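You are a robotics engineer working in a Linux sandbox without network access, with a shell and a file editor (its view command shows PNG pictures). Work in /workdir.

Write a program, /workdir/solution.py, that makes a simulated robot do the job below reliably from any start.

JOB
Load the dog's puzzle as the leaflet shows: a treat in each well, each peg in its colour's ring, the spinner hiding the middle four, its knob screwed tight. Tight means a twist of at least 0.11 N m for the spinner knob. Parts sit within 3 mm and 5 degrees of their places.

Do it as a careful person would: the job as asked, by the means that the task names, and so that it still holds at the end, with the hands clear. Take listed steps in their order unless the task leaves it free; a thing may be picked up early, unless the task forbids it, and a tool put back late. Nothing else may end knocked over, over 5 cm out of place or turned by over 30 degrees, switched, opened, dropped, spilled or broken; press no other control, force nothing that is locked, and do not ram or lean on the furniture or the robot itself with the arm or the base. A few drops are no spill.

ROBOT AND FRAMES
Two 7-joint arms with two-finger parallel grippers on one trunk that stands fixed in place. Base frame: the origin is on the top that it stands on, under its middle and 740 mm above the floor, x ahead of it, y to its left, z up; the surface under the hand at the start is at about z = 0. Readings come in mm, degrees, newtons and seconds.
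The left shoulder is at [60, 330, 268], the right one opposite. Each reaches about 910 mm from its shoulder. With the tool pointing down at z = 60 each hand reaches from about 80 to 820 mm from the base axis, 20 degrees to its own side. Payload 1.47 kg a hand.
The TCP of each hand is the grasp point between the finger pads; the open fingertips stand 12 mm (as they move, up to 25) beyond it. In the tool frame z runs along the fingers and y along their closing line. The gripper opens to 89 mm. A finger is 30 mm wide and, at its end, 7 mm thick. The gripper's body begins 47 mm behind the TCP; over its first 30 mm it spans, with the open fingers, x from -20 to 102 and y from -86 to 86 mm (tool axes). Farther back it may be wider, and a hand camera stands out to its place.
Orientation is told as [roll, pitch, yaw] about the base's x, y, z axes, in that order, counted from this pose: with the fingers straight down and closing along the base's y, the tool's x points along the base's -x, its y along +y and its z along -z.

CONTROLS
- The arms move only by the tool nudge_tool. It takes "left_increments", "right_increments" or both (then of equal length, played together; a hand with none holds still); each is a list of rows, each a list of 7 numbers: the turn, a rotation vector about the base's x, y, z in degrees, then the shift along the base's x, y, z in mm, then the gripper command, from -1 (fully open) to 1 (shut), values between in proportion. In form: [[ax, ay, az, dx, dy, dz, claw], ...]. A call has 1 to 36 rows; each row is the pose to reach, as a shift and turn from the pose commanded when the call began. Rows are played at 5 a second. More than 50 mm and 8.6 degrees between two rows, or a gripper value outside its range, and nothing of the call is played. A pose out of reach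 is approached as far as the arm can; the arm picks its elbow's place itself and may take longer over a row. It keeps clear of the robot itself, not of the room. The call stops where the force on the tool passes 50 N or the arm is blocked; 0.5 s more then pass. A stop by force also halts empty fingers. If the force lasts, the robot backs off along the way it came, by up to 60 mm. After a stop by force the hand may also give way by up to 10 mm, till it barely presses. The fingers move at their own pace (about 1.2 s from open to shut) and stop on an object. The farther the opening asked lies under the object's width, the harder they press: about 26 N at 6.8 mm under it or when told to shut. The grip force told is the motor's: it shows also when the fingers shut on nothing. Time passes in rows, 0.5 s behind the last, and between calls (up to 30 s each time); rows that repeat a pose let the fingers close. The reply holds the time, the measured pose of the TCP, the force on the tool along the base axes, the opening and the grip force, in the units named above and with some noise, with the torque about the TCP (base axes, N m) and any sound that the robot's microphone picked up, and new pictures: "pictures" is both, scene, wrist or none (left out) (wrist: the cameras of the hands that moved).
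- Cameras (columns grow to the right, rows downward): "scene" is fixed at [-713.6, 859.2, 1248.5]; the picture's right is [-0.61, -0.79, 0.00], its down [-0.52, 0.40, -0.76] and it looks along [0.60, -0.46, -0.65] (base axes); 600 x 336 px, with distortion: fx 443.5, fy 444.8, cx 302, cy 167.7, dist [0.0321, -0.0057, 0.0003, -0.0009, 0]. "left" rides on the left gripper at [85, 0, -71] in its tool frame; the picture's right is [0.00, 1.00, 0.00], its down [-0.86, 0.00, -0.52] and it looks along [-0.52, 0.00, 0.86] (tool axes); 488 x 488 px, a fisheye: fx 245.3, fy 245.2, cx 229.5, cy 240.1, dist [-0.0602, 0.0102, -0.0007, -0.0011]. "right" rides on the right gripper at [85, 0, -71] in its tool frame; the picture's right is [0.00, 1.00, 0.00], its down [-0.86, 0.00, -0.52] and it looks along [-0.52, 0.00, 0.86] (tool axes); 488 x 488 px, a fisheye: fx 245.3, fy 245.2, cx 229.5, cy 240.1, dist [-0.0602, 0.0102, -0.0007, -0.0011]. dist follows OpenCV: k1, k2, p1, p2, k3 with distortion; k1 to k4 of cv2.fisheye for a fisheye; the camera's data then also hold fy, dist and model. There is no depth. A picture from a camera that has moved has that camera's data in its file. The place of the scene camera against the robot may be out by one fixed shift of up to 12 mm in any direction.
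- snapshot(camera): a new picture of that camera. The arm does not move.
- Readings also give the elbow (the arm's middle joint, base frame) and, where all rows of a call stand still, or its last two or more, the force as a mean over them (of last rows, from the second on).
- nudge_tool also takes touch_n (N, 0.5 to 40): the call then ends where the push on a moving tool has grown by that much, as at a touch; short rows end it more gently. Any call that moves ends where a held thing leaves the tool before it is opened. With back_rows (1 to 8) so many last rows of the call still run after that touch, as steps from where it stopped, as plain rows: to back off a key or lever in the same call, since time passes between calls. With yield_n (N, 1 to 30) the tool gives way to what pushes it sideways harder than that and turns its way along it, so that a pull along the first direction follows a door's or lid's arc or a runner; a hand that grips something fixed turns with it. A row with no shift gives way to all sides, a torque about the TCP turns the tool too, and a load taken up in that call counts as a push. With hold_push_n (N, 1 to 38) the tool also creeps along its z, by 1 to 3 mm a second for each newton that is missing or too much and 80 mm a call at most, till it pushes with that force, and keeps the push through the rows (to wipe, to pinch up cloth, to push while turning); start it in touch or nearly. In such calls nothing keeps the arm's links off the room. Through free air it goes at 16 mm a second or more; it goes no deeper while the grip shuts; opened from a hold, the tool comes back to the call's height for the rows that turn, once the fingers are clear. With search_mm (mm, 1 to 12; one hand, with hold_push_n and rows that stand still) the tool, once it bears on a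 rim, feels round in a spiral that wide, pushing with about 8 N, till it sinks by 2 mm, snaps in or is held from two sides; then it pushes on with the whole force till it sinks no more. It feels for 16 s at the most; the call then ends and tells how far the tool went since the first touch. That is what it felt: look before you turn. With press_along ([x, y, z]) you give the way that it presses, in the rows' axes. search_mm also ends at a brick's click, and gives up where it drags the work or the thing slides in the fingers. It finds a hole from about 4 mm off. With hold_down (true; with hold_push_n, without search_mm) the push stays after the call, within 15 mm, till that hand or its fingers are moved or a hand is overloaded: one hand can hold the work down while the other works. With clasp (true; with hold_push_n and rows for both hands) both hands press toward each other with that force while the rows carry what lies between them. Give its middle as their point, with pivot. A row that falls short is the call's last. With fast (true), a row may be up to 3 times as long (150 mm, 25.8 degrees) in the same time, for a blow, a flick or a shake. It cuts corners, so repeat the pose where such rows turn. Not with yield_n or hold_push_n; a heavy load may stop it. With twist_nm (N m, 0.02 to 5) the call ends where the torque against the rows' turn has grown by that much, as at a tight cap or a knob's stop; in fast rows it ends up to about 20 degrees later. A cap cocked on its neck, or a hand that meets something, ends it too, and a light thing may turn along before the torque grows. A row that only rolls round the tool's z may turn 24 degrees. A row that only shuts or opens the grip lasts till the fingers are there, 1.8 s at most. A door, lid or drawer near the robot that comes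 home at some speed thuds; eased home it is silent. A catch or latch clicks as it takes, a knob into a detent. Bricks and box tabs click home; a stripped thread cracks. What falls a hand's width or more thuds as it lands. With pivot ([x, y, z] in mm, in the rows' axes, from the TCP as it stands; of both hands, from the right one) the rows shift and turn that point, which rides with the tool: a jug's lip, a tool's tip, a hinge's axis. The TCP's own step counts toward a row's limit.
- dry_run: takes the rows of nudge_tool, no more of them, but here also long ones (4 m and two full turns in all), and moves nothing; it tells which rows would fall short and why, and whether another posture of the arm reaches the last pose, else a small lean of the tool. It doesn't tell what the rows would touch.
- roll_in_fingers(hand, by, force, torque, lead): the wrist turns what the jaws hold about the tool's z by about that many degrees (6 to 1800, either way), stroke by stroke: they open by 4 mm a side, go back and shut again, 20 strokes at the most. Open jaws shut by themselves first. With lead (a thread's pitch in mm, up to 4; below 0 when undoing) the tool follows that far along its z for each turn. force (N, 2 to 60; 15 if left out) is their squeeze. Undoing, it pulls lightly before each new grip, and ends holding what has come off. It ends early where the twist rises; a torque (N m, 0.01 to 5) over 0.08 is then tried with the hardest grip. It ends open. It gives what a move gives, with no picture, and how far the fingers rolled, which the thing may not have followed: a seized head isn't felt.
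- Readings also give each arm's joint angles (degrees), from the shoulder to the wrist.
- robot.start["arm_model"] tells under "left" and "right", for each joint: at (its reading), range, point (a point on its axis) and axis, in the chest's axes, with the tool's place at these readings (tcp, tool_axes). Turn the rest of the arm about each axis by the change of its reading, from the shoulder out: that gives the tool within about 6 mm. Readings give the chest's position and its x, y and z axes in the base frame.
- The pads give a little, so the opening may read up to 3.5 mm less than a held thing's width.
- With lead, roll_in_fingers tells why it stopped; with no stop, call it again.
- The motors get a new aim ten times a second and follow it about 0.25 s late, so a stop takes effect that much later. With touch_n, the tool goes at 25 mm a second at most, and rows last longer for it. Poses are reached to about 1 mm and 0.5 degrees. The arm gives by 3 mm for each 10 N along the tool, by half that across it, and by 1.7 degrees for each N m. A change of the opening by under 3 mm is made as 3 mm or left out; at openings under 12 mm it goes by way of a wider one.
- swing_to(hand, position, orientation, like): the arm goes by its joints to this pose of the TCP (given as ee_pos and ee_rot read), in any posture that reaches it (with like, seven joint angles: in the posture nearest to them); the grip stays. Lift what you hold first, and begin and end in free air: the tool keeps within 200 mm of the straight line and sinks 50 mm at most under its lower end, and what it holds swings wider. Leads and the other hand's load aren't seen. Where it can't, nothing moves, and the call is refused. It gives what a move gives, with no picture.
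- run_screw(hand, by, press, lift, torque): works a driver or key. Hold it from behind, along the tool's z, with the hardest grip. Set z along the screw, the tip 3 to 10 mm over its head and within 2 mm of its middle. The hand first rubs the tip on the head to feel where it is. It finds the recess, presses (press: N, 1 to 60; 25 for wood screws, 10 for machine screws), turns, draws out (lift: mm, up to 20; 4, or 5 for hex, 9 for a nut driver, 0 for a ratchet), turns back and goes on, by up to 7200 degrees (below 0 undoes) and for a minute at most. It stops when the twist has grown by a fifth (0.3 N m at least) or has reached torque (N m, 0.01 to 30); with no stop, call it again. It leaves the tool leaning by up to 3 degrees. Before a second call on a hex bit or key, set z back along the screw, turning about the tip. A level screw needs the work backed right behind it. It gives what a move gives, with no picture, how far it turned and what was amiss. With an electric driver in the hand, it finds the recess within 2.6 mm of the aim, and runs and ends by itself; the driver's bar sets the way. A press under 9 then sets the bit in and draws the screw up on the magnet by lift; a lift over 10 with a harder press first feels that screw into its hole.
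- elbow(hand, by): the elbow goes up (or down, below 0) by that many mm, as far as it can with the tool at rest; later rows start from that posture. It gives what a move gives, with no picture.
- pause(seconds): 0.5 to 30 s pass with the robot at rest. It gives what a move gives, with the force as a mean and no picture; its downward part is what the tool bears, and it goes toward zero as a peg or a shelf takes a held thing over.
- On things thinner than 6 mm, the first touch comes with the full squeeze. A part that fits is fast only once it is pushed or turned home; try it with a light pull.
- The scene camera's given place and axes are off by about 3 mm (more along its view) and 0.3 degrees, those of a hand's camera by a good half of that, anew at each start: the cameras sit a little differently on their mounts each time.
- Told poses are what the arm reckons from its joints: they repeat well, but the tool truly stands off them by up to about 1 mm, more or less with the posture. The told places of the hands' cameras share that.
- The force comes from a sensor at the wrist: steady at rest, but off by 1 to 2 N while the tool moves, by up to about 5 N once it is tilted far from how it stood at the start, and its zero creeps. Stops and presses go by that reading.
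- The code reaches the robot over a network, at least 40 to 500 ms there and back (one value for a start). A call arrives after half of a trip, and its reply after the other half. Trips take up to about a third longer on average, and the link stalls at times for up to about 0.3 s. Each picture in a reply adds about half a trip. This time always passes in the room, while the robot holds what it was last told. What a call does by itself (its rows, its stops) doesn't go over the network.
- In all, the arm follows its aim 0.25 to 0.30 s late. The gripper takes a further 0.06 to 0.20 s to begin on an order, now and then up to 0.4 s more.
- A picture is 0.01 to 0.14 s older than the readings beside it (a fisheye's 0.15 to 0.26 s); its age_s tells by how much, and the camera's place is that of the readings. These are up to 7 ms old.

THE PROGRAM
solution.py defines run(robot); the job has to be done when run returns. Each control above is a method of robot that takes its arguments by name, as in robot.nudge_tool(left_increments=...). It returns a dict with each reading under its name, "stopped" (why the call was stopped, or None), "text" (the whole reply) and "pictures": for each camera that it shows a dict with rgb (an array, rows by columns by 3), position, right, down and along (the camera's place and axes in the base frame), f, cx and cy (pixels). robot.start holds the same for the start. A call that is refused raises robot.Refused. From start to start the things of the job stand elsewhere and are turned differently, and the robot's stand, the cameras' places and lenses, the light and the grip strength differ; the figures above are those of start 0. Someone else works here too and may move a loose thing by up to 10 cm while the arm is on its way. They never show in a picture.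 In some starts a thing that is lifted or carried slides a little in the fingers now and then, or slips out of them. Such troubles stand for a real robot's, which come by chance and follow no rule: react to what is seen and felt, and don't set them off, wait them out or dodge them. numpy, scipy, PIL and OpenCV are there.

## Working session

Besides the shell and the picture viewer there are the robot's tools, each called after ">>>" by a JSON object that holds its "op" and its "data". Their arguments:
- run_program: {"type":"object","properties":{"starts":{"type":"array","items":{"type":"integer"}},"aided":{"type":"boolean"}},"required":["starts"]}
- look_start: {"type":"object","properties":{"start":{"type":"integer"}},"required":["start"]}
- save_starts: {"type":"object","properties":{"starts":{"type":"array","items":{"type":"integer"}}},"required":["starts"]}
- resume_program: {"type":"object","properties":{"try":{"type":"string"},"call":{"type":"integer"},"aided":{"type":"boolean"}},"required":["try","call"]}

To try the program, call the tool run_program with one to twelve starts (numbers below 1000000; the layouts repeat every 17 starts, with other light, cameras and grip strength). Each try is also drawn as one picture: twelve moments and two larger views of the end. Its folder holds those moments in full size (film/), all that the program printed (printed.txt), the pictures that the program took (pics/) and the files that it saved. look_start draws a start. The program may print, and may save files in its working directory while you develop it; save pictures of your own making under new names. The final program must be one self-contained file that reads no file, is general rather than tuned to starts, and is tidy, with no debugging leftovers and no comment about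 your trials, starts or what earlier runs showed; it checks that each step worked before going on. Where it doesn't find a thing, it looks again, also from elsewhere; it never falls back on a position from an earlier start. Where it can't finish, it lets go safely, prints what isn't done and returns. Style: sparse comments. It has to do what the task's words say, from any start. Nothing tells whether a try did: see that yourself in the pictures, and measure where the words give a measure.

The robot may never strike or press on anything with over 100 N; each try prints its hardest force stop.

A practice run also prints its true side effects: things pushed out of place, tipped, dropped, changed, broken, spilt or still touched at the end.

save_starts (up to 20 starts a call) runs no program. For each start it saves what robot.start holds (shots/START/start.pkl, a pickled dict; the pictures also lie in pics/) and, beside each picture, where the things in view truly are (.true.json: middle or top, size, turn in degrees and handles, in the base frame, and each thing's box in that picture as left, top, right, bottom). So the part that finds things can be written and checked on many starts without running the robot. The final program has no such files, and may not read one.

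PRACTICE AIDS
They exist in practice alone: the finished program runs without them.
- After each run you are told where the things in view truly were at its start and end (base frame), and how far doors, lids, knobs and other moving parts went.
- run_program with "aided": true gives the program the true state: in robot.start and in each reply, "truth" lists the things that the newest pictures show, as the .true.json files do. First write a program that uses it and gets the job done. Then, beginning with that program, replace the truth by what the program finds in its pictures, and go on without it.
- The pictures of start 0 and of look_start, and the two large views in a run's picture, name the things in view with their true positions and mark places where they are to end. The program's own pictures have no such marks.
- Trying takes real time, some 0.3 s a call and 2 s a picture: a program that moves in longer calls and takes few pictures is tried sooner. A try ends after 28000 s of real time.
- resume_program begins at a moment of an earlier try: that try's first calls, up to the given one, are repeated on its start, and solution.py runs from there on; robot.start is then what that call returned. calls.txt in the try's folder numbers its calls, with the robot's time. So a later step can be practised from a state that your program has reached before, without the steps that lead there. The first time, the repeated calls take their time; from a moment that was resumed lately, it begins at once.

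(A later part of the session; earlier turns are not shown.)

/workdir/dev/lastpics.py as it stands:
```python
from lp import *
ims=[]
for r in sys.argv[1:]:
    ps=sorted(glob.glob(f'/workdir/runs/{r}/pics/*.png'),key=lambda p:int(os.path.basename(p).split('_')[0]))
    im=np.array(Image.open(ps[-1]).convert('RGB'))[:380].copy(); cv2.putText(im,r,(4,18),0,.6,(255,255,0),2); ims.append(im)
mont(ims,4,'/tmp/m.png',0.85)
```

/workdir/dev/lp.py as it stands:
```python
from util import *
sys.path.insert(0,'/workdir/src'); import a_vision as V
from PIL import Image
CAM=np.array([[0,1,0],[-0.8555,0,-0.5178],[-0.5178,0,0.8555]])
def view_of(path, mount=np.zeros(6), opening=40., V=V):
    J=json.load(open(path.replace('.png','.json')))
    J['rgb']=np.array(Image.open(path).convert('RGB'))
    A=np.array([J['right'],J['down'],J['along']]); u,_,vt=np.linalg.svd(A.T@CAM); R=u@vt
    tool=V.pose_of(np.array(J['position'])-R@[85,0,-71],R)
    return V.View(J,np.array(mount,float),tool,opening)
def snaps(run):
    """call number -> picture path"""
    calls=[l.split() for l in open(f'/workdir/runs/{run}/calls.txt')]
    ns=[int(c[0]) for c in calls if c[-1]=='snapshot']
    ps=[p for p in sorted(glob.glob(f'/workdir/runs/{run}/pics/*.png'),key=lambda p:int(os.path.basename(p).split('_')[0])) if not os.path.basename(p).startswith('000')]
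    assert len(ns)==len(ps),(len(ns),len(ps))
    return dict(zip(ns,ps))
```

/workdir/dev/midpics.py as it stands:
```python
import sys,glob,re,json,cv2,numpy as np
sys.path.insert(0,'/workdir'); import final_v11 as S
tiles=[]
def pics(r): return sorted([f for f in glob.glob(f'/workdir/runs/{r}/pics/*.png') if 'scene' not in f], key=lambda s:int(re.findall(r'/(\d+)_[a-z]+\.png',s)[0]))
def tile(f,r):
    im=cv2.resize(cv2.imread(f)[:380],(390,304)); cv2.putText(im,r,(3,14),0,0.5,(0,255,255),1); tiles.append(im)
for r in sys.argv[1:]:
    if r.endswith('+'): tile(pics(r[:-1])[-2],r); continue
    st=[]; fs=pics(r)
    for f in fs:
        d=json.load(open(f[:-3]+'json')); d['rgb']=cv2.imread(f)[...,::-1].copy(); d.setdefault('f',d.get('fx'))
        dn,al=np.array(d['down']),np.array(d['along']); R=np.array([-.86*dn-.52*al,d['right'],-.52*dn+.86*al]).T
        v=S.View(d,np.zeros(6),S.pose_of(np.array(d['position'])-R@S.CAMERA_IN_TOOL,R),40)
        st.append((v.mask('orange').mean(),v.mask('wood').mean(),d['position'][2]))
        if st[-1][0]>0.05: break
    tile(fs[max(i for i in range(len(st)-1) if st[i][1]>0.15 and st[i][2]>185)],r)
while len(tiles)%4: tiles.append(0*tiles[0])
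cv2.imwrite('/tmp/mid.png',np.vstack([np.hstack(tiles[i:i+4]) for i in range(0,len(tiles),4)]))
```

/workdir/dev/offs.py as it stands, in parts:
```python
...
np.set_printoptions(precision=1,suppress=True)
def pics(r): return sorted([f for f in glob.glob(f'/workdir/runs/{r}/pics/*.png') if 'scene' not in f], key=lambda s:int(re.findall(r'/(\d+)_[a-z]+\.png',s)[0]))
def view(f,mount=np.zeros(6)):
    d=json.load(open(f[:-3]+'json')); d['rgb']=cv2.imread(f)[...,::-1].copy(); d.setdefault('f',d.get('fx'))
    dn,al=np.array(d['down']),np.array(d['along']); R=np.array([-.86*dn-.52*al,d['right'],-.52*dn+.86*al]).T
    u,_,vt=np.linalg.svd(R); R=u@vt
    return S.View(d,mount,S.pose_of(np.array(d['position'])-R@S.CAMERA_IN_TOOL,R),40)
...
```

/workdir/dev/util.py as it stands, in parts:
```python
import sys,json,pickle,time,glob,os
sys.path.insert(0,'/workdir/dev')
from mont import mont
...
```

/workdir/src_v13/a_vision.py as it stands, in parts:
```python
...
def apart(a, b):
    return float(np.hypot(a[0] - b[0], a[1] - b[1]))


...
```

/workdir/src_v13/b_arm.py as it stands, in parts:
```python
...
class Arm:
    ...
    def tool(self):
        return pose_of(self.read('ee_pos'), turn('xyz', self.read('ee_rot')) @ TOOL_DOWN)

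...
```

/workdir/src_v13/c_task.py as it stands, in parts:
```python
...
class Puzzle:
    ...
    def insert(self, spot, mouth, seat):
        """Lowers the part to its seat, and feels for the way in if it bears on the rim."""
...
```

View /tmp/m.png

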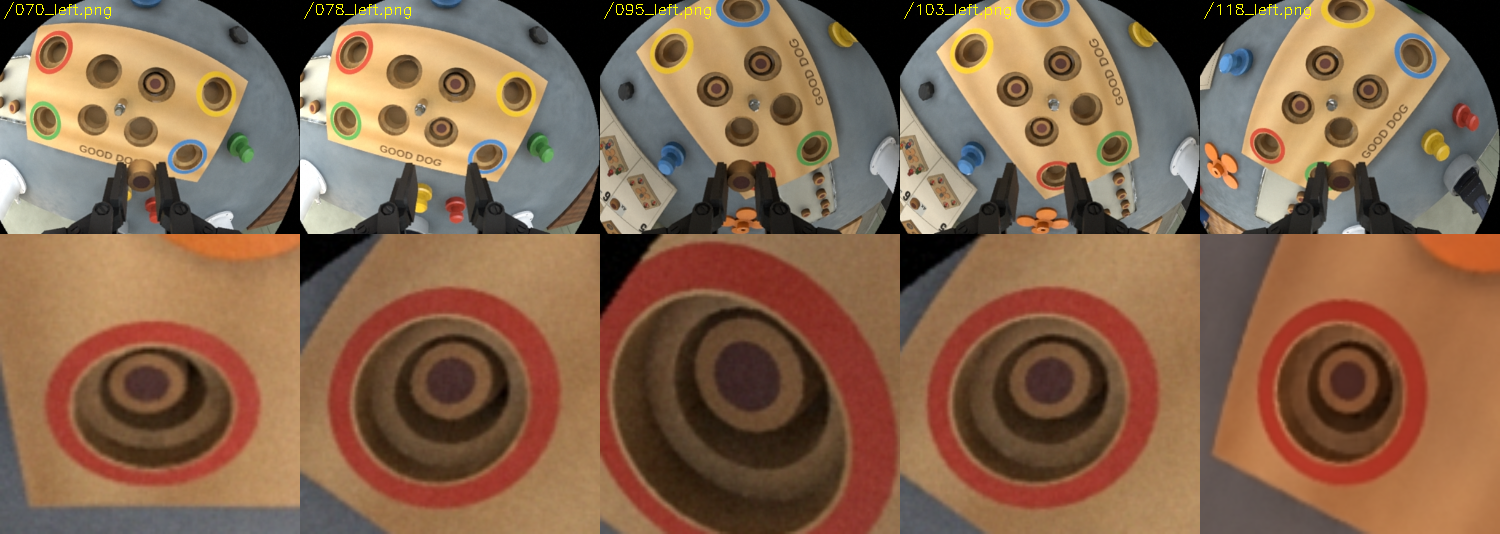

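>>> {"op": "run_program", "data": {"starts": [241,242,243,244,245,246,247,248,249,250,251,252]}}

```text
start 241: the program ran to its end; ended at 685 s after 345 calls; force stops 0; side effects: none; picture: runs/063_start241/film.png
truly, at the start (base frame, mm): dog puzzle board middle [270.0, -77.0, 39.0], turned 16.0 degrees; dog treat middle [294.0, 360.0, 12.0], turned -92.0 degrees; dog treat middle [288.0, 305.0, 12.0], turned -92.0 degrees; dog treat middle [289.0, 247.0, 12.0], turned -92.0 degrees; dog treat middle [283.0, 188.0, 12.0], turned -92.0 degrees; dog treat middle [352.0, 356.0, 12.0], turned -92.0 degrees; dog treat middle [346.0, 301.0, 12.0], turned -92.0 degrees; dog treat middle [347.0, 245.0, 12.0], turned -92.0 degrees; dog treat middle [342.0, 187.0, 12.0], turned -92.0 degrees; puzzle peg middle [450.0, -262.0, 26.0], turned 14.0 degrees; puzzle peg middle [526.0, -256.0, 26.0], turned 127.0 degrees; puzzle peg middle [363.0, -270.0, 26.0], turned 96.0 degrees; puzzle peg middle [225.0, -348.0, 26.0], turned 124.0 degrees; clover spinner middle [487.0, 225.0, 14.0], turned -169.0 degrees; spinner knob middle [465.0, -328.0, 10.0], turned -70.0 degrees; treat tin middle [317.0, 273.0, 5.0], turned -92.0 degrees
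truly, at the end (base frame, mm): dog puzzle board middle [270.0, -77.0, 39.0], turned 16.0 degrees; dog treat middle [147.0, -59.0, 16.0], turned 123.0 degrees; dog treat middle [365.0, 4.0, 16.0], turned 103.0 degrees; dog treat middle [392.0, -96.0, 16.0], turned -96.0 degrees; dog treat middle [176.0, -158.0, 16.0], turned 83.0 degrees; puzzle peg middle [147.0, -58.0, 52.0], turned -143.0 degrees; puzzle peg middle [364.0, 4.0, 52.0], turned -85.0 degrees; puzzle peg middle [176.0, -158.0, 52.0], turned 1.0 degrees; puzzle peg middle [392.0, -95.0, 52.0], turned -81.0 degrees; clover spinner middle [270.0, -78.0, 50.0], turned 106.0 degrees; spinner knob middle [270.0, -77.0, 75.0], turned -11.0 degrees; treat tin middle [317.0, 273.0, 5.0], turned -92.0 degrees; dog lead middle [695.0, 426.0, 11.0], turned -75.0 degrees
The puzzle is loaded.

start 242: the program ran to its end; ended at 673 s after 354 calls; force stops 0; side effects: none; picture: runs/063_start242/film.png
truly, at the start (base frame, mm): dog puzzle board middle [337.0, -26.0, 39.0], turned 171.0 degrees; dog treat middle [256.0, 381.0, 12.0], turned -84.0 degrees; dog treat middle [258.0, 326.0, 12.0], turned -84.0 degrees; dog treat middle [267.0, 268.0, 12.0], turned -84.0 degrees; dog treat middle [270.0, 209.0, 12.0], turned -84.0 degrees; dog treat middle [314.0, 385.0, 12.0], turned -84.0 degrees; dog treat middle [316.0, 330.0, 12.0], turned -84.0 degrees; dog treat middle [325.0, 275.0, 12.0], turned -84.0 degrees; dog treat middle [328.0, 217.0, 12.0], turned -84.0 degrees; puzzle peg middle [544.0, -378.0, 26.0], turned -70.0 degrees; puzzle peg middle [323.0, -206.0, 26.0], turned 96.0 degrees; puzzle peg middle [211.0, -295.0, 26.0], turned 80.0 degrees; puzzle peg middle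 [451.0, -285.0, 26.0], turned -73.0 degrees; clover spinner middle [495.0, 288.0, 14.0], turned -132.0 degrees; spinner knob middle [321.0, -405.0, 10.0], turned 19.0 degrees; leaflet middle [663.0, -39.0, 133.0], turned -86.0 degrees
truly, at the end (base frame, mm): dog puzzle board middle [337.0, -26.0, 39.0], turned 171.0 degrees; dog treat middle [235.0, 43.0, 16.0], turned -113.0 degrees; dog treat middle [218.0, -58.0, 16.0], turned -28.0 degrees; puzzle peg middle [441.0, -95.0, 52.0], turned -25.0 degrees; puzzle peg middle [218.0, -60.0, 52.0], turned -28.0 degrees; puzzle peg middle [457.0, 8.0, 52.0], turned -118.0 degrees; puzzle peg middle [235.0, 44.0, 52.0], turned 125.0 degrees; clover spinner middle [337.0, -26.0, 50.0], turned 171.0 degrees; spinner knob middle [337.0, -26.0, 75.0], turned 57.0 degrees; treat tin middle [292.0, 298.0, 5.0], turned -84.0 degrees; dog lead middle [695.0, 426.0, 11.0], turned -75.0 degrees
Retrying: it is not in the fingers
The puzzle is loaded.

start 243: the program ran to its end; ended at 730 s after 337 calls; force stops 0; side effects: none; picture: runs/063_start243/film.png
truly, at the start (base frame, mm): dog puzzle board middle [331.0, 81.0, 39.0], turned -5.0 degrees; dog treat middle [216.0, 467.0, 12.0], turned -77.0 degrees; dog treat middle [224.0, 412.0, 12.0], turned -77.0 degrees; dog treat middle [241.0, 357.0, 12.0], turned -77.0 degrees; dog treat middle [251.0, 298.0, 12.0], turned -77.0 degrees; dog treat middle [273.0, 478.0, 12.0], turned -77.0 degrees; dog treat middle [282.0, 424.0, 12.0], turned -77.0 degrees; dog treat middle [297.0, 370.0, 12.0], turned -77.0 degrees; dog treat middle [308.0, 313.0, 12.0], turned -77.0 degrees; puzzle peg middle [400.0, -355.0, 26.0], turned 53.0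 degrees; puzzle peg middle [425.0, -122.0, 26.0], turned 133.0 degrees; puzzle peg middle [338.0, -100.0, 26.0], turned -146.0 degrees; puzzle peg middle [313.0, -298.0, 26.0], turned -120.0 degrees; clover spinner middle [472.0, 392.0, 14.0], turned 132.0 degrees; spinner knob middle [527.0, -154.0, 10.0], turned 127.0 degrees; leaflet middle [686.0, 1.0, 133.0], turned -90.0 degrees
truly, at the end (base frame, mm): dog puzzle board middle [331.0, 81.0, 39.0], turned -5.0 degrees; dog treat middle [448.0, 123.0, 16.0], turned 104.0 degrees; dog treat middle [223.0, 142.0, 16.0], turned -127.0 degrees; dog treat middle [215.0, 40.0, 16.0], turned -71.0 degrees; puzzle peg middle [223.0, 142.0, 52.0], turned -92.0 degrees; puzzle peg middle [448.0, 124.0, 52.0], turned -48.0 degrees; puzzle peg middle [215.0, 39.0, 52.0], turned 92.0 degrees; puzzle peg middle [439.0, 20.0, 52.0], turned -114.0 degrees; clover spinner middle [332.0, 81.0, 50.0], turned 85.0 degrees; spinner knob middle [331.0, 81.0, 75.0], turned 164.0 degrees; treat tin middle [262.0, 389.0, 5.0], turned -77.0 degrees; can of pet food middle [705.0, -505.0, 55.0], turned -115.0 degrees
The puzzle is loaded.

start 244: the program ran to its end; ended at 724 s after 341 calls; force stops 0; side effects: none; picture: runs/063_start244/film.png
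truly, at the start (base frame, mm): dog puzzle board middle [269.0, 19.0, 39.0], turned 80.0 degrees; dog treat middle [251.0, 483.0, 12.0], turned -105.0 degrees; dog treat middle [233.0, 430.0, 12.0], turned -105.0 degrees; dog treat middle [223.0, 373.0, 12.0], turned -105.0 degrees; dog treat middle [204.0, 317.0, 12.0], turned -105.0 degrees; dog treat middle [307.0, 466.0, 12.0], turned -105.0 degrees; dog treat middle [290.0, 414.0, 12.0], turned -105.0 degrees; dog treat middle [278.0, 360.0, 12.0], turned -105.0 degrees; dog treat middle [261.0, 304.0, 12.0], turned -105.0 degrees; puzzle peg middle [319.0, -372.0, 26.0], turned 144.0 degrees; puzzle peg middle [529.0, -209.0, 26.0], turned 116.0 degrees; puzzle peg middle [365.0, -229.0, 26.0], turned 111.0 degrees; puzzle peg middle [465.0, -79.0, 26.0], turned 95.0 degrees; clover spinner middle [468.0, 369.0, 14.0], turned 69.0 degrees; spinner knob middle [389.0, -316.0, 10.0], turned -171.0 degrees; treat tin middle [256.0, 393.0, 5.0], turned -105.0 degrees
truly, at the end (base frame, mm): dog puzzle board middle [269.0, 19.0, 39.0], turned 80.0 degrees; dog treat middle [239.0, 140.0, 16.0], turned -129.0 degrees; dog treat middle [298.0, -101.0, 16.0], turned 5.0 degrees; puzzle peg middle [198.0, -83.0, 52.0], turned -58.0 degrees; puzzle peg middle [238.0, 139.0, 52.0], turned -29.0 degrees; puzzle peg middle [300.0, -101.0, 52.0], turned 57.0 degrees; puzzle peg middle [341.0, 120.0, 52.0], turned 23.0 degrees; clover spinner middle [269.0, 19.0, 50.0], turned -10.0 degrees; spinner knob middle [269.0, 19.0, 75.0], turned -137.0 degrees; treat tin middle [256.0, 393.0, 5.0], turned -105.0 degrees; can of pet food middle [705.0, -505.0, 55.0], turned -115.0 degrees
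The puzzle is loaded.

start 245: the program ran to its end; ended at 643 s after 361 calls; force stops 0; side effects: none; picture: runs/063_start245/film.png
truly, at the start (base frame, mm): dog puzzle board middle [364.0, -245.0, 39.0], turned -20.0 degrees; dog treat middle [248.0, 157.0, 12.0], turned -119.0 degrees; dog treat middle [218.0, 111.0, 12.0], turned -119.0 degrees; dog treat middle [193.0, 59.0, 12.0], turned -119.0 degrees; dog treat middle [160.0, 9.0, 12.0], turned -119.0 degrees; dog treat middle [298.0, 127.0, 12.0], turned -119.0 degrees; dog treat middle [268.0, 81.0, 12.0], turned -119.0 degrees; dog treat middle [243.0, 32.0, 12.0], turned -119.0 degrees; dog treat middle [212.0, -18.0, 12.0], turned -119.0 degrees; puzzle peg middle [480.0, -439.0, 26.0], turned -158.0 degrees; puzzle peg middle [131.0, -565.0, 26.0], turned -3.0 degrees; puzzle peg middle [329.0, -462.0, 26.0], turned -98.0 degrees; puzzle peg middle [241.0, -522.0, 26.0], turned -138.0 degrees; clover spinner middle [515.0, 71.0, 14.0], turned -133.0 degrees; spinner knob middle [231.0, -591.0, 10.0], turned -150.0 degrees; treat tin middle [230.0, 70.0, 5.0], turned -119.0 degrees
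truly, at the end (base frame, mm): dog puzzle board middle [364.0, -245.0, 39.0], turned -20.0 degrees; dog treat middle [275.0, -159.0, 16.0], turned 152.0 degrees; dog treat middle [240.0, -256.0, 16.0], turned -68.0 degrees; dog treat middle [488.0, -235.0, 16.0], turned -166.0 degrees; dog treat middle [407.0, -225.0, 16.0], turned -178.0 degrees; dog treat middle [452.0, -333.0, 16.0], turned 47.0 degrees; dog treat middle [344.0, -203.0, 16.0], turned 106.0 degrees; dog treat middle [384.0, -288.0, 16.0], turned 39.0 degrees; dog treat middle [321.0, -265.0, 16.0], turned 133.0 degrees; puzzle peg middle [276.0, -158.0, 52.0], turned -55.0 degrees; puzzle peg middle [488.0, -234.0, 52.0], turned -38.0 degrees; puzzle peg middle [240.0, -256.0, 52.0], turned 70.0 degrees; puzzle peg middle [453.0, -333.0, 52.0], turned -152.0 degrees; clover spinner middle [364.0, -245.0, 50.0], turned -109.0 degrees; spinner knob middle [364.0, -245.0, 75.0], turned 14.0 degrees; fruit hopper middle [260.0, 675.0, 23.0], turned -90.0 degrees
Retrying: not where it was
The puzzle is loaded.

start 246: the program ran to its end; ended at 682 s after 351 calls; force stops 0; side effects: none; picture: runs/063_start246/film.png
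truly, at the start (base frame, mm): dog puzzle board middle [352.0, 10.0, 39.0], turned -170.0 degrees; dog treat middle [301.0, 479.0, 12.0], turned -123.0 degrees; dog treat middle [267.0, 434.0, 12.0], turned -123.0 degrees; dog treat middle [239.0, 384.0, 12.0], turned -123.0 degrees; dog treat middle [204.0, 336.0, 12.0], turned -123.0 degrees; dog treat middle [348.0, 446.0, 12.0], turned -123.0 degrees; dog treat middle [316.0, 401.0, 12.0], turned -123.0 degrees; dog treat middle [288.0, 353.0, 12.0], turned -123.0 degrees; dog treat middle [254.0, 306.0, 12.0], turned -123.0 degrees; puzzle peg middle [361.0, -342.0, 26.0], turned -42.0 degrees; puzzle peg middle [239.0, -167.0, 26.0], turned -55.0 degrees; puzzle peg middle [308.0, -250.0, 26.0], turned 14.0 degrees; puzzle peg middle [381.0, -211.0, 26.0], turned -72.0 degrees; clover spinner middle [494.0, 305.0, 14.0], turned 6.0 degrees; spinner knob middle [168.0, -225.0, 10.0], turned 66.0 degrees; leaflet middle [651.0, 6.0, 133.0], turned -85.0 degrees
truly, at the end (base frame, mm): dog puzzle board middle [352.0, 10.0, 39.0], turned -170.0 degrees; dog treat middle [454.0, 80.0, 16.0], turned 69.0 degrees; dog treat middle [251.0, -61.0, 16.0], turned -84.0 degrees; puzzle peg middle [473.0, -22.0, 52.0], turned 138.0 degrees; puzzle peg middle [251.0, -60.0, 52.0], turned 157.0 degrees; puzzle peg middle [455.0, 81.0, 52.0], turned 42.0 degrees; puzzle peg middle [232.0, 41.0, 52.0], turned -52.0 degrees; clover spinner middle [353.0, 10.0, 50.0], turned -80.0 degrees; spinner knob middle [352.0, 10.0, 75.0], turned 147.0 degrees; treat tin middle [277.0, 392.0, 5.0], turned -123.0 degrees; can of pet food middle [705.0, -505.0, 55.0], turned -115.0 degrees
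The puzzle is loaded.

start 247: the program ran to its end; ended at 649 s after 356 calls; force stops 0; side effects: none; picture: runs/063_start247/film.png
truly, at the start (base frame, mm): dog puzzle board middle [333.0, -15.0, 39.0], turned -95.0 degrees; dog treat middle [317.0, 446.0, 12.0], turned -115.0 degrees; dog treat middle [290.0, 398.0, 12.0], turned -115.0 degrees; dog treat middle [270.0, 344.0, 12.0], turned -115.0 degrees; dog treat middle [241.0, 291.0, 12.0], turned -115.0 degrees; dog treat middle [369.0, 420.0, 12.0], turned -115.0 degrees; dog treat middle [343.0, 371.0, 12.0], turned -115.0 degrees; dog treat middle [322.0, 320.0, 12.0], turned -115.0 degrees; dog treat middle [295.0, 268.0, 12.0], turned -115.0 degrees; puzzle peg middle [422.0, -256.0, 26.0], turned -172.0 degrees; puzzle peg middle [252.0, -238.0, 26.0], turned 44.0 degrees; puzzle peg middle [320.0, -406.0, 26.0], turned -54.0 degrees; puzzle peg middle [504.0, -159.0, 26.0], turned -132.0 degrees; clover spinner middle [535.0, 376.0, 14.0], turned 177.0 degrees; spinner knob middle [528.0, -296.0, 10.0], turned 5.0 degrees; leaflet middle [666.0, -43.0, 133.0], turned -88.0 degrees
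truly, at the end (base frame, mm): dog puzzle board middle [333.0, -16.0, 39.0], turned -95.0 degrees; dog treat middle [271.0, -123.0, 16.0], turned 69.0 degrees; dog treat middle [395.0, 91.0, 16.0], turned 107.0 degrees; dog treat middle [292.0, 101.0, 16.0], turned -142.0 degrees; dog treat middle [374.0, -133.0, 16.0], turned -152.0 degrees; puzzle peg middle [396.0, 93.0, 52.0], turned -63.0 degrees; puzzle peg middle [374.0, -133.0, 52.0], turned 136.0 degrees; puzzle peg middle [292.0, 102.0, 52.0], turned -127.0 degrees; puzzle peg middle [271.0, -123.0, 52.0], turned 131.0 degrees; clover spinner middle [333.0, -16.0, 50.0], turned 85.0 degrees; spinner knob middle [333.0, -16.0, 75.0], turned 62.0 degrees; treat tin middle [306.0, 357.0, 5.0], turned -115.0 degrees; dog lead middle [695.0, 476.0, 11.0], turned -75.0 degrees; can of pet food middle [705.0, -555.0, 55.0], turned -115.0 degrees
The puzzle is loaded.

start 248: the program ran to its end; ended at 742 s after 343 calls; force stops 0; side effects: none; picture: runs/063_start248/film.png
truly, at the start (base frame, mm): dog puzzle board middle [340.0, 35.0, 39.0], turned -90.0 degrees; dog treat middle [288.0, 420.0, 12.0], turned -88.0 degrees; dog treat middle [286.0, 364.0, 12.0], turned -88.0 degrees; dog treat middle [292.0, 307.0, 12.0], turned -88.0 degrees; dog treat middle [290.0, 247.0, 12.0], turned -88.0 degrees; dog treat middle [346.0, 420.0, 12.0], turned -88.0 degrees; dog treat middle [345.0, 365.0, 12.0], turned -88.0 degrees; dog treat middle [349.0, 309.0, 12.0], turned -88.0 degrees; dog treat middle [349.0, 251.0, 12.0], turned -88.0 degrees; puzzle peg middle [133.0, -84.0, 26.0], turned 169.0 degrees; puzzle peg middle [152.0, 0.0, 26.0], turned -46.0 degrees; puzzle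 peg middle [328.0, -184.0, 26.0], turned -9.0 degrees; puzzle peg middle [507.0, 55.0, 26.0], turned -38.0 degrees; clover spinner middle [510.0, 316.0, 14.0], turned -85.0 degrees; spinner knob middle [511.0, -97.0, 10.0], turned 38.0 degrees; leaflet middle [674.0, -78.0, 133.0], turned -89.0 degrees
truly, at the end (base frame, mm): dog puzzle board middle [340.0, 35.0, 39.0], turned -90.0 degrees; puzzle peg middle [392.0, 148.0, 52.0], turned 0.0 degrees; puzzle peg middle [392.0, -78.0, 52.0], turned 136.0 degrees; puzzle peg middle [288.0, 148.0, 52.0], turned -128.0 degrees; puzzle peg middle [288.0, -78.0, 52.0], turned 82.0 degrees; clover spinner middle [340.0, 34.0, 50.0], turned -90.0 degrees; spinner knob middle [340.0, 35.0, 75.0], turned 73.0 degrees; treat tin middle [318.0, 335.0, 5.0], turned -88.0 degrees
The puzzle is loaded.

start 249: the program ran to its end; ended at 602 s after 349 calls; force stops 0; side effects: none; picture: runs/063_start249/film.png
truly, at the start (base frame, mm): dog puzzle board middle [345.0, -256.0, 39.0], turned -91.0 degrees; dog treat middle [134.0, 121.0, 12.0], turned -62.0 degrees; dog treat middle [157.0, 71.0, 12.0], turned -62.0 degrees; dog treat middle [188.0, 22.0, 12.0], turned -62.0 degrees; dog treat middle [213.0, -32.0, 12.0], turned -62.0 degrees; dog treat middle [186.0, 147.0, 12.0], turned -62.0 degrees; dog treat middle [209.0, 97.0, 12.0], turned -62.0 degrees; dog treat middle [238.0, 50.0, 12.0], turned -62.0 degrees; dog treat middle [263.0, -2.0, 12.0], turned -62.0 degrees; puzzle peg middle [426.0, -542.0, 26.0], turned -6.0 degrees; puzzle peg middle [310.0, -481.0, 26.0], turned -131.0 degrees; puzzle peg middle [164.0, -261.0, 26.0], turned -141.0 degrees; puzzle peg middle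 [514.0, -233.0, 26.0], turned 37.0 degrees; clover spinner middle [540.0, 54.0, 14.0], turned -179.0 degrees; spinner knob middle [539.0, -369.0, 10.0], turned 145.0 degrees; leaflet middle [684.0, -265.0, 133.0], turned -90.0 degrees
truly, at the end (base frame, mm): dog puzzle board middle [345.0, -256.0, 39.0], turned -91.0 degrees; dog treat middle [294.0, -142.0, 16.0], turned -110.0 degrees; dog treat middle [395.0, -369.0, 16.0], turned -18.0 degrees; dog treat middle [378.0, -223.0, 16.0], turned -114.0 degrees; dog treat middle [312.0, -288.0, 16.0], turned 173.0 degrees; dog treat middle [398.0, -144.0, 16.0], turned -51.0 degrees; dog treat middle [291.0, -368.0, 16.0], turned -144.0 degrees; dog treat middle [312.0, -223.0, 16.0], turned 149.0 degrees; dog treat middle [377.0, -289.0, 16.0], turned -71.0 degrees; puzzle peg middle [398.0, -144.0, 52.0], turned -147.0 degrees; puzzle peg middle [395.0, -369.0, 52.0], turned 34.0 degrees; puzzle peg middle [294.0, -142.0, 52.0], turned 128.0 degrees; puzzle peg middle [291.0, -368.0, 52.0], turned -44.0 degrees; clover spinner middle [345.0, -256.0, 50.0], turned 179.0 degrees; spinner knob middle [345.0, -256.0, 75.0], turned -48.0 degrees; fruit hopper middle [260.0, 675.0, 23.0], turned -90.0 degrees
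The puzzle is loaded.

start 250: the program ran to its end; ended at 696 s after 389 calls; force stops 0; side effects: none; picture: runs/063_start250/film.png
truly, at the start (base frame, mm): dog puzzle board middle [290.0, 35.0, 39.0], turned -90.0 degrees; dog treat middle [169.0, 480.0, 12.0], turned -76.0 degrees; dog treat middle [179.0, 426.0, 12.0], turned -76.0 degrees; dog treat middle [197.0, 371.0, 12.0], turned -76.0 degrees; dog treat middle [207.0, 312.0, 12.0], turned -76.0 degrees; dog treat middle [226.0, 493.0, 12.0], turned -76.0 degrees; dog treat middle [236.0, 439.0, 12.0], turned -76.0 degrees; dog treat middle [252.0, 386.0, 12.0], turned -76.0 degrees; dog treat middle [264.0, 329.0, 12.0], turned -76.0 degrees; puzzle peg middle [305.0, -198.0, 26.0], turned 96.0 degrees; puzzle peg middle [328.0, -321.0, 26.0], turned 162.0 degrees; puzzle peg middle [87.0, -109.0, 26.0], turned -99.0 degrees; puzzle peg middle [457.0, -45.0, 26.0], turned 173.0 degrees; clover spinner middle [429.0, 332.0, 14.0], turned -117.0 degrees; spinner knob middle [116.0, -8.0, 10.0], turned -120.0 degrees; leaflet middle [634.0, 35.0, 133.0], turned -90.0 degrees
truly, at the end (base frame, mm): dog puzzle board middle [290.0, 35.0, 39.0], turned -90.0 degrees; dog treat middle [343.0, 148.0, 16.0], turned -174.0 degrees; puzzle peg middle [343.0, 149.0, 52.0], turned -173.0 degrees; puzzle peg middle [342.0, -78.0, 52.0], turned 139.0 degrees; puzzle peg middle [238.0, 147.0, 52.0], turned -178.0 degrees; puzzle peg middle [238.0, -78.0, 52.0], turned -90.0 degrees; clover spinner middle [290.0, 35.0, 50.0], turned 180.0 degrees; spinner knob middle [290.0, 35.0, 75.0], turned -70.0 degrees; treat tin middle [216.0, 404.0, 5.0], turned -76.0 degrees; can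 of pet food middle [655.0, -505.0, 55.0], turned -115.0 degrees; dog lead middle [645.0, 526.0, 11.0], turned -75.0 degrees; can of pet food middle [685.0, -395.0, 55.0], turned -80.0 degrees
Retrying: it is not in the fingers
The puzzle is loaded.

start 251: the program ran to its end; ended at 767 s after 371 calls; force stops 0; side effects: none; picture: runs/063_start251/film.png
truly, at the start (base frame, mm): dog puzzle board middle [275.0, -14.0, 39.0], turned -93.0 degrees; dog treat middle [214.0, 414.0, 12.0], turned -81.0 degrees; dog treat middle [218.0, 359.0, 12.0], turned -81.0 degrees; dog treat middle [231.0, 302.0, 12.0], turned -81.0 degrees; dog treat middle [236.0, 243.0, 12.0], turned -81.0 degrees; dog treat middle [271.0, 421.0, 12.0], turned -81.0 degrees; dog treat middle [276.0, 366.0, 12.0], turned -81.0 degrees; dog treat middle [287.0, 312.0, 12.0], turned -81.0 degrees; dog treat middle [294.0, 254.0, 12.0], turned -81.0 degrees; puzzle peg middle [300.0, -352.0, 26.0], turned 140.0 degrees; puzzle peg middle [143.0, -223.0, 26.0], turned 21.0 degrees; puzzle peg middle [487.0, -87.0, 26.0], turned -72.0 degrees; puzzle peg middle [486.0, 10.0, 26.0], turned 176.0 degrees; clover spinner middle [493.0, 381.0, 14.0], turned 73.0 degrees; spinner knob middle [422.0, -243.0, 10.0], turned 24.0 degrees; leaflet middle [684.0, -25.0, 133.0], turned -92.0 degrees
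truly, at the end (base frame, mm): dog puzzle board middle [275.0, -14.0, 39.0], turned -93.0 degrees; dog treat middle [333.0, 96.0, 16.0], turned 174.0 degrees; puzzle peg middle [333.0, 97.0, 52.0], turned -157.0 degrees; puzzle peg middle [321.0, -130.0, 52.0], turned 23.0 degrees; puzzle peg middle [229.0, 102.0, 52.0], turned 160.0 degrees; puzzle peg middle [217.0, -124.0, 52.0], turned -8.0 degrees; clover spinner middle [275.0, -14.0, 50.0], turned -3.0 degrees; spinner knob middle [275.0, -14.0, 75.0], turned 83.0 degrees; treat tin middle [253.0, 334.0, 5.0], turned -81.0 degrees; can of pet food middle [705.0, -505.0, 55.0], turned -115.0 degrees
The puzzle is loaded.

start 252: the program ran to its end; ended at 827 s after 385 calls; force stops 0; side effects: none; picture: runs/063_start252/film.png
truly, at the start (base frame, mm): dog puzzle board middle [313.0, 28.0, 39.0], turned -17.0 degrees; dog treat middle [249.0, 465.0, 12.0], turned -101.0 degrees; dog treat middle [235.0, 412.0, 12.0], turned -101.0 degrees; dog treat middle [228.0, 354.0, 12.0], turned -101.0 degrees; dog treat middle [213.0, 297.0, 12.0], turned -101.0 degrees; dog treat middle [306.0, 452.0, 12.0], turned -101.0 degrees; dog treat middle [292.0, 399.0, 12.0], turned -101.0 degrees; dog treat middle [284.0, 344.0, 12.0], turned -101.0 degrees; dog treat middle [271.0, 288.0, 12.0], turned -101.0 degrees; puzzle peg middle [457.0, -229.0, 26.0], turned -85.0 degrees; puzzle peg middle [180.0, -193.0, 26.0], turned -146.0 degrees; puzzle peg middle [305.0, -248.0, 26.0], turned -153.0 degrees; puzzle peg middle [88.0, -235.0, 26.0], turned 124.0 degrees; clover spinner middle [461.0, 405.0, 14.0], turned 114.0 degrees; spinner knob middle [282.0, -394.0, 10.0], turned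 95.0 degrees; leaflet middle [632.0, -53.0, 133.0], turned -85.0 degrees
truly, at the end (base frame, mm): dog puzzle board middle [313.0, 28.0, 39.0], turned -17.0 degrees; dog treat middle [436.0, 44.0, 16.0], turned 100.0 degrees; dog treat middle [189.0, 12.0, 16.0], turned -114.0 degrees; dog treat middle [220.0, 112.0, 16.0], turned -171.0 degrees; puzzle peg middle [221.0, 112.0, 52.0], turned 101.0 degrees; puzzle peg middle [437.0, 43.0, 52.0], turned 6.0 degrees; puzzle peg middle [190.0, 12.0, 52.0], turned 128.0 degrees; puzzle peg middle [405.0, -55.0, 52.0], turned 159.0 degrees; clover spinner middle [312.0, 27.0, 50.0], turned 73.0 degrees; spinner knob middle [313.0, 28.0, 75.0], turned 173.0 degrees; treat tin middle [260.0, 376.0, 5.0], turned -101.0 degrees; can of pet food middle [705.0, -505.0, 55.0], turned -115.0 degrees
The puzzle is loaded.
```

```bash
cd /workdir; md5sum solution.py final_v13.py runs/063_start252/solution.py; grep -n "open(\|pickle\|import \|truth\|print(" solution.py; grep -n -i "#.*\(start\b\|trial\|run \|earlier\|debug\)" solution.py
for r in runs/062_* runs/063_*; do echo "$(basename $r): $(tr '\n' '|' < $r/printed.txt)"; done
cd dev; python3 lastpics.py $(cd ../runs; ls -d 063_*); python3 midpics.py $(cd ../runs; ls -d 063_*)
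```

```text
d8c6dbbbc6779f09c406ef331de32528  solution.py
d8c6dbbbc6779f09c406ef331de32528  final_v13.py
d8c6dbbbc6779f09c406ef331de32528  runs/063_start252/solution.py
2:import contextlib
3:import itertools
5:import cv2
6:import numpy as np
7:from scipy.spatial.transform import Rotation
1520:                print(f'Retrying: {trouble}')
1572:    print('Not done: ' + ', '.join(undone) if undone else 'The puzzle is loaded.')
062_start229: Retrying: it is not in the fingers|The puzzle is loaded.|
062_start230: Retrying: not where it was|The puzzle is loaded.|
062_start231: The puzzle is loaded.|
062_start232: The puzzle is loaded.|
062_start233: The puzzle is loaded.|
062_start234: The puzzle is loaded.|
062_start235: The puzzle is loaded.|
062_start236: Retrying: not where it was|The puzzle is loaded.|
062_start237: Retrying: not where it was|The puzzle is loaded.|
062_start238: The puzzle is loaded.|
062_start239: Retrying: not where it was|The puzzle is loaded.|
062_start240: The puzzle is loaded.|
063_start241: The puzzle is loaded.|
063_start242: Retrying: it is not in the fingers|The puzzle is loaded.|
063_start243: The puzzle is loaded.|
063_start244: The puzzle is loaded.|
063_start245: Retrying: not where it was|The puzzle is loaded.|
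063_start246: The puzzle is loaded.|
063_start247: The puzzle is loaded.|
063_start248: The puzzle is loaded.|
063_start249: The puzzle is loaded.|
063_start250: Retrying: it is not in the fingers|The puzzle is loaded.|
063_start251: The puzzle is loaded.|
063_start252: The puzzle is loaded.|
```

View /tmp/m.png

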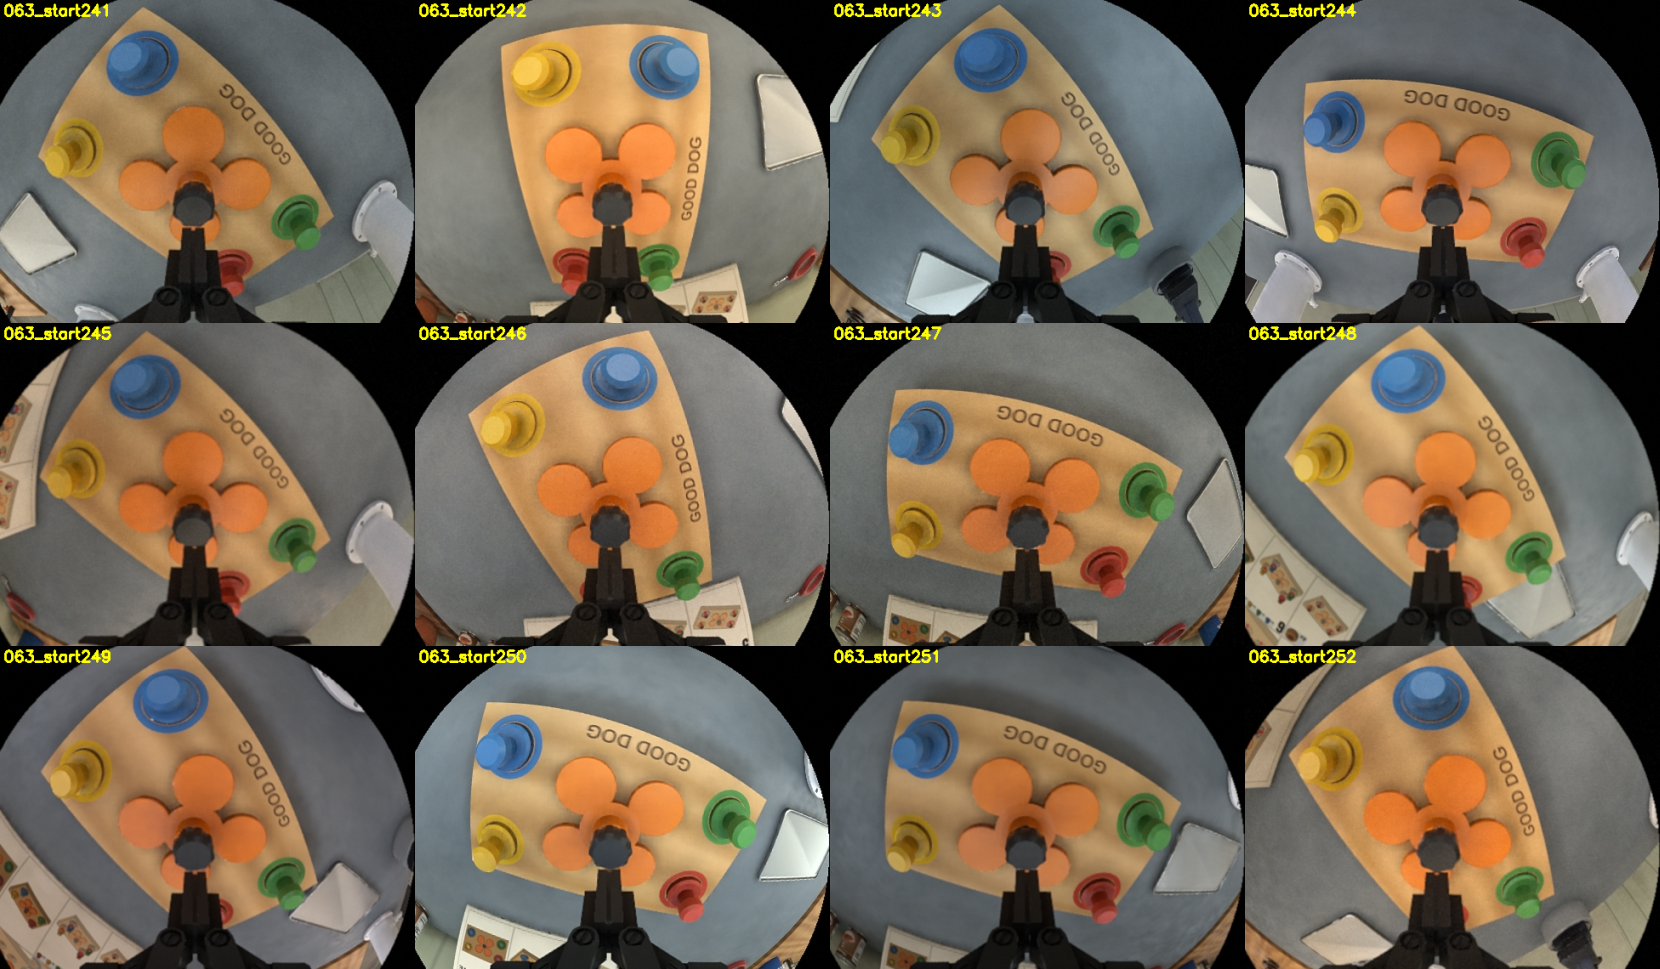

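View /tmp/mid.png

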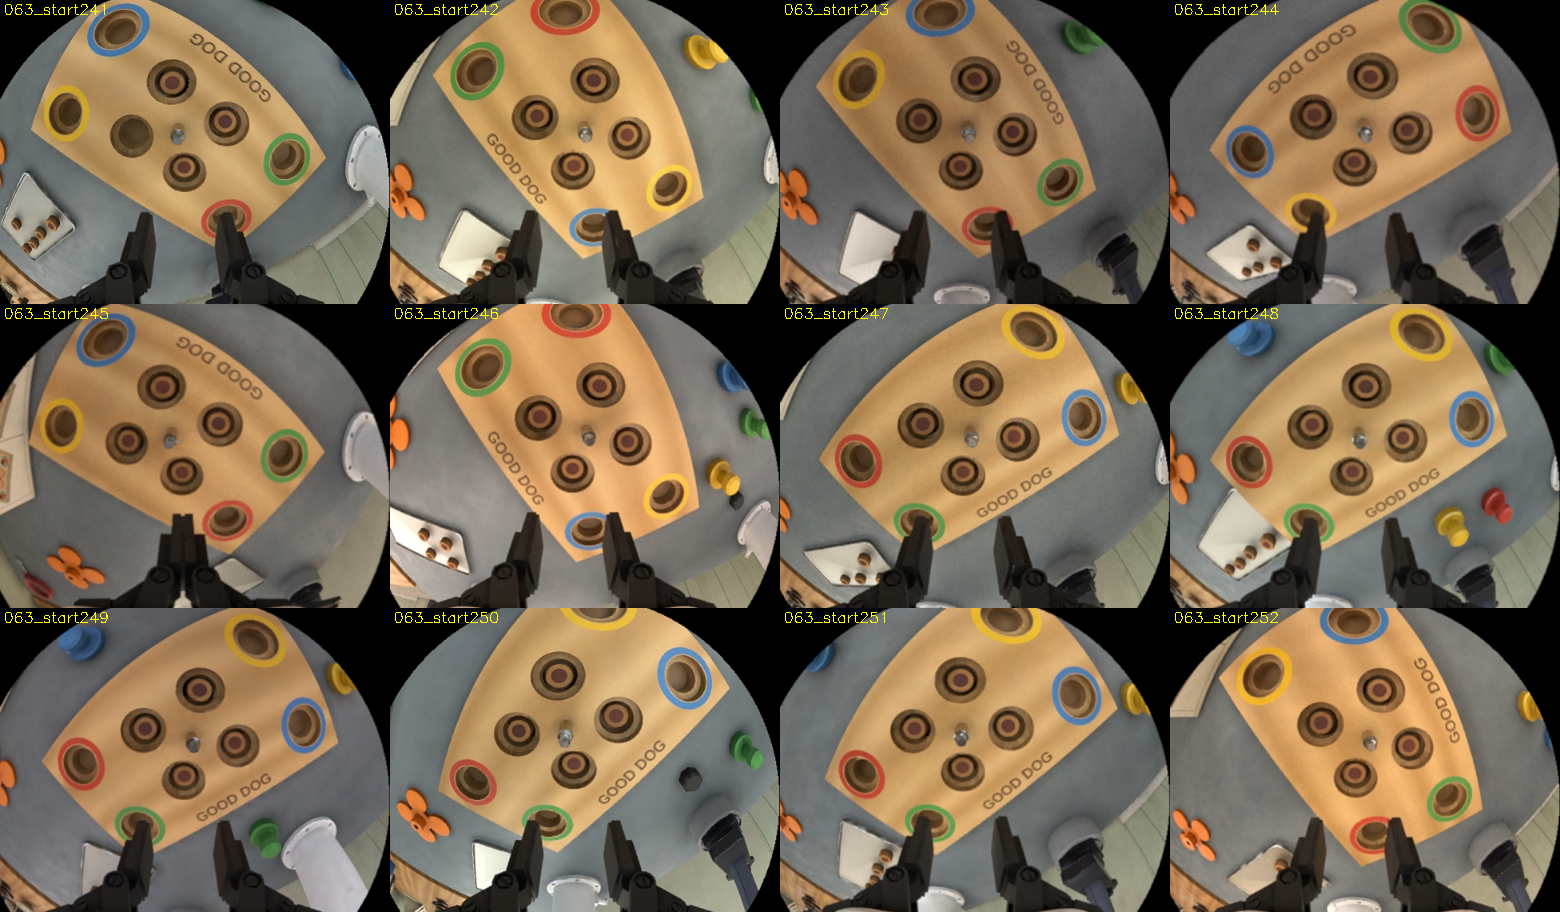

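```bash
cd /workdir/dev; timeout 200 python3 - <<'EOF'
import sys; sys.path.insert(0,'/workdir/dev')
from offs import *
rows=[]
for r,xy in (('062_start231',(340,35)),('063_start241',(270,-77))):
    t=[]
    for f in pics(r):
        if int(re.findall(r'/(\d+)_[a-z]+\.png',f)[0])<110: continue
        v=view(f)
        if v.tool[2,3]>130 and S.apart(v.tool[:2,3],xy)<70:
            im=cv2.resize(cv2.imread(f)[:380],(390,304)); cv2.putText(im,r[4:]+' '+f.split('/')[-1],(3,14),0,0.5,(0,255,255),1); t.append(im)
        if len(t)==4: break
    rows.append(np.hstack(t))
cv2.imwrite('/tmp/m.png',np.vstack(rows))
EOF
```

```text
(no output)
```

View /tmp/m.png

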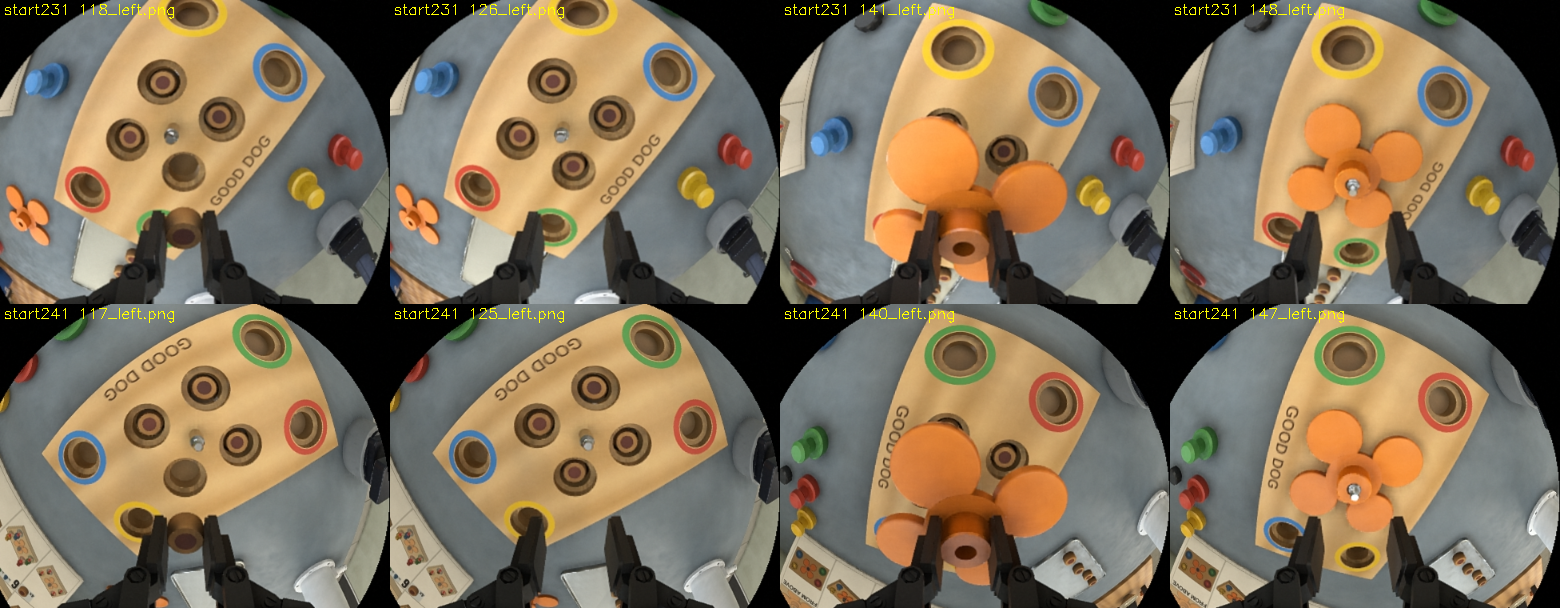

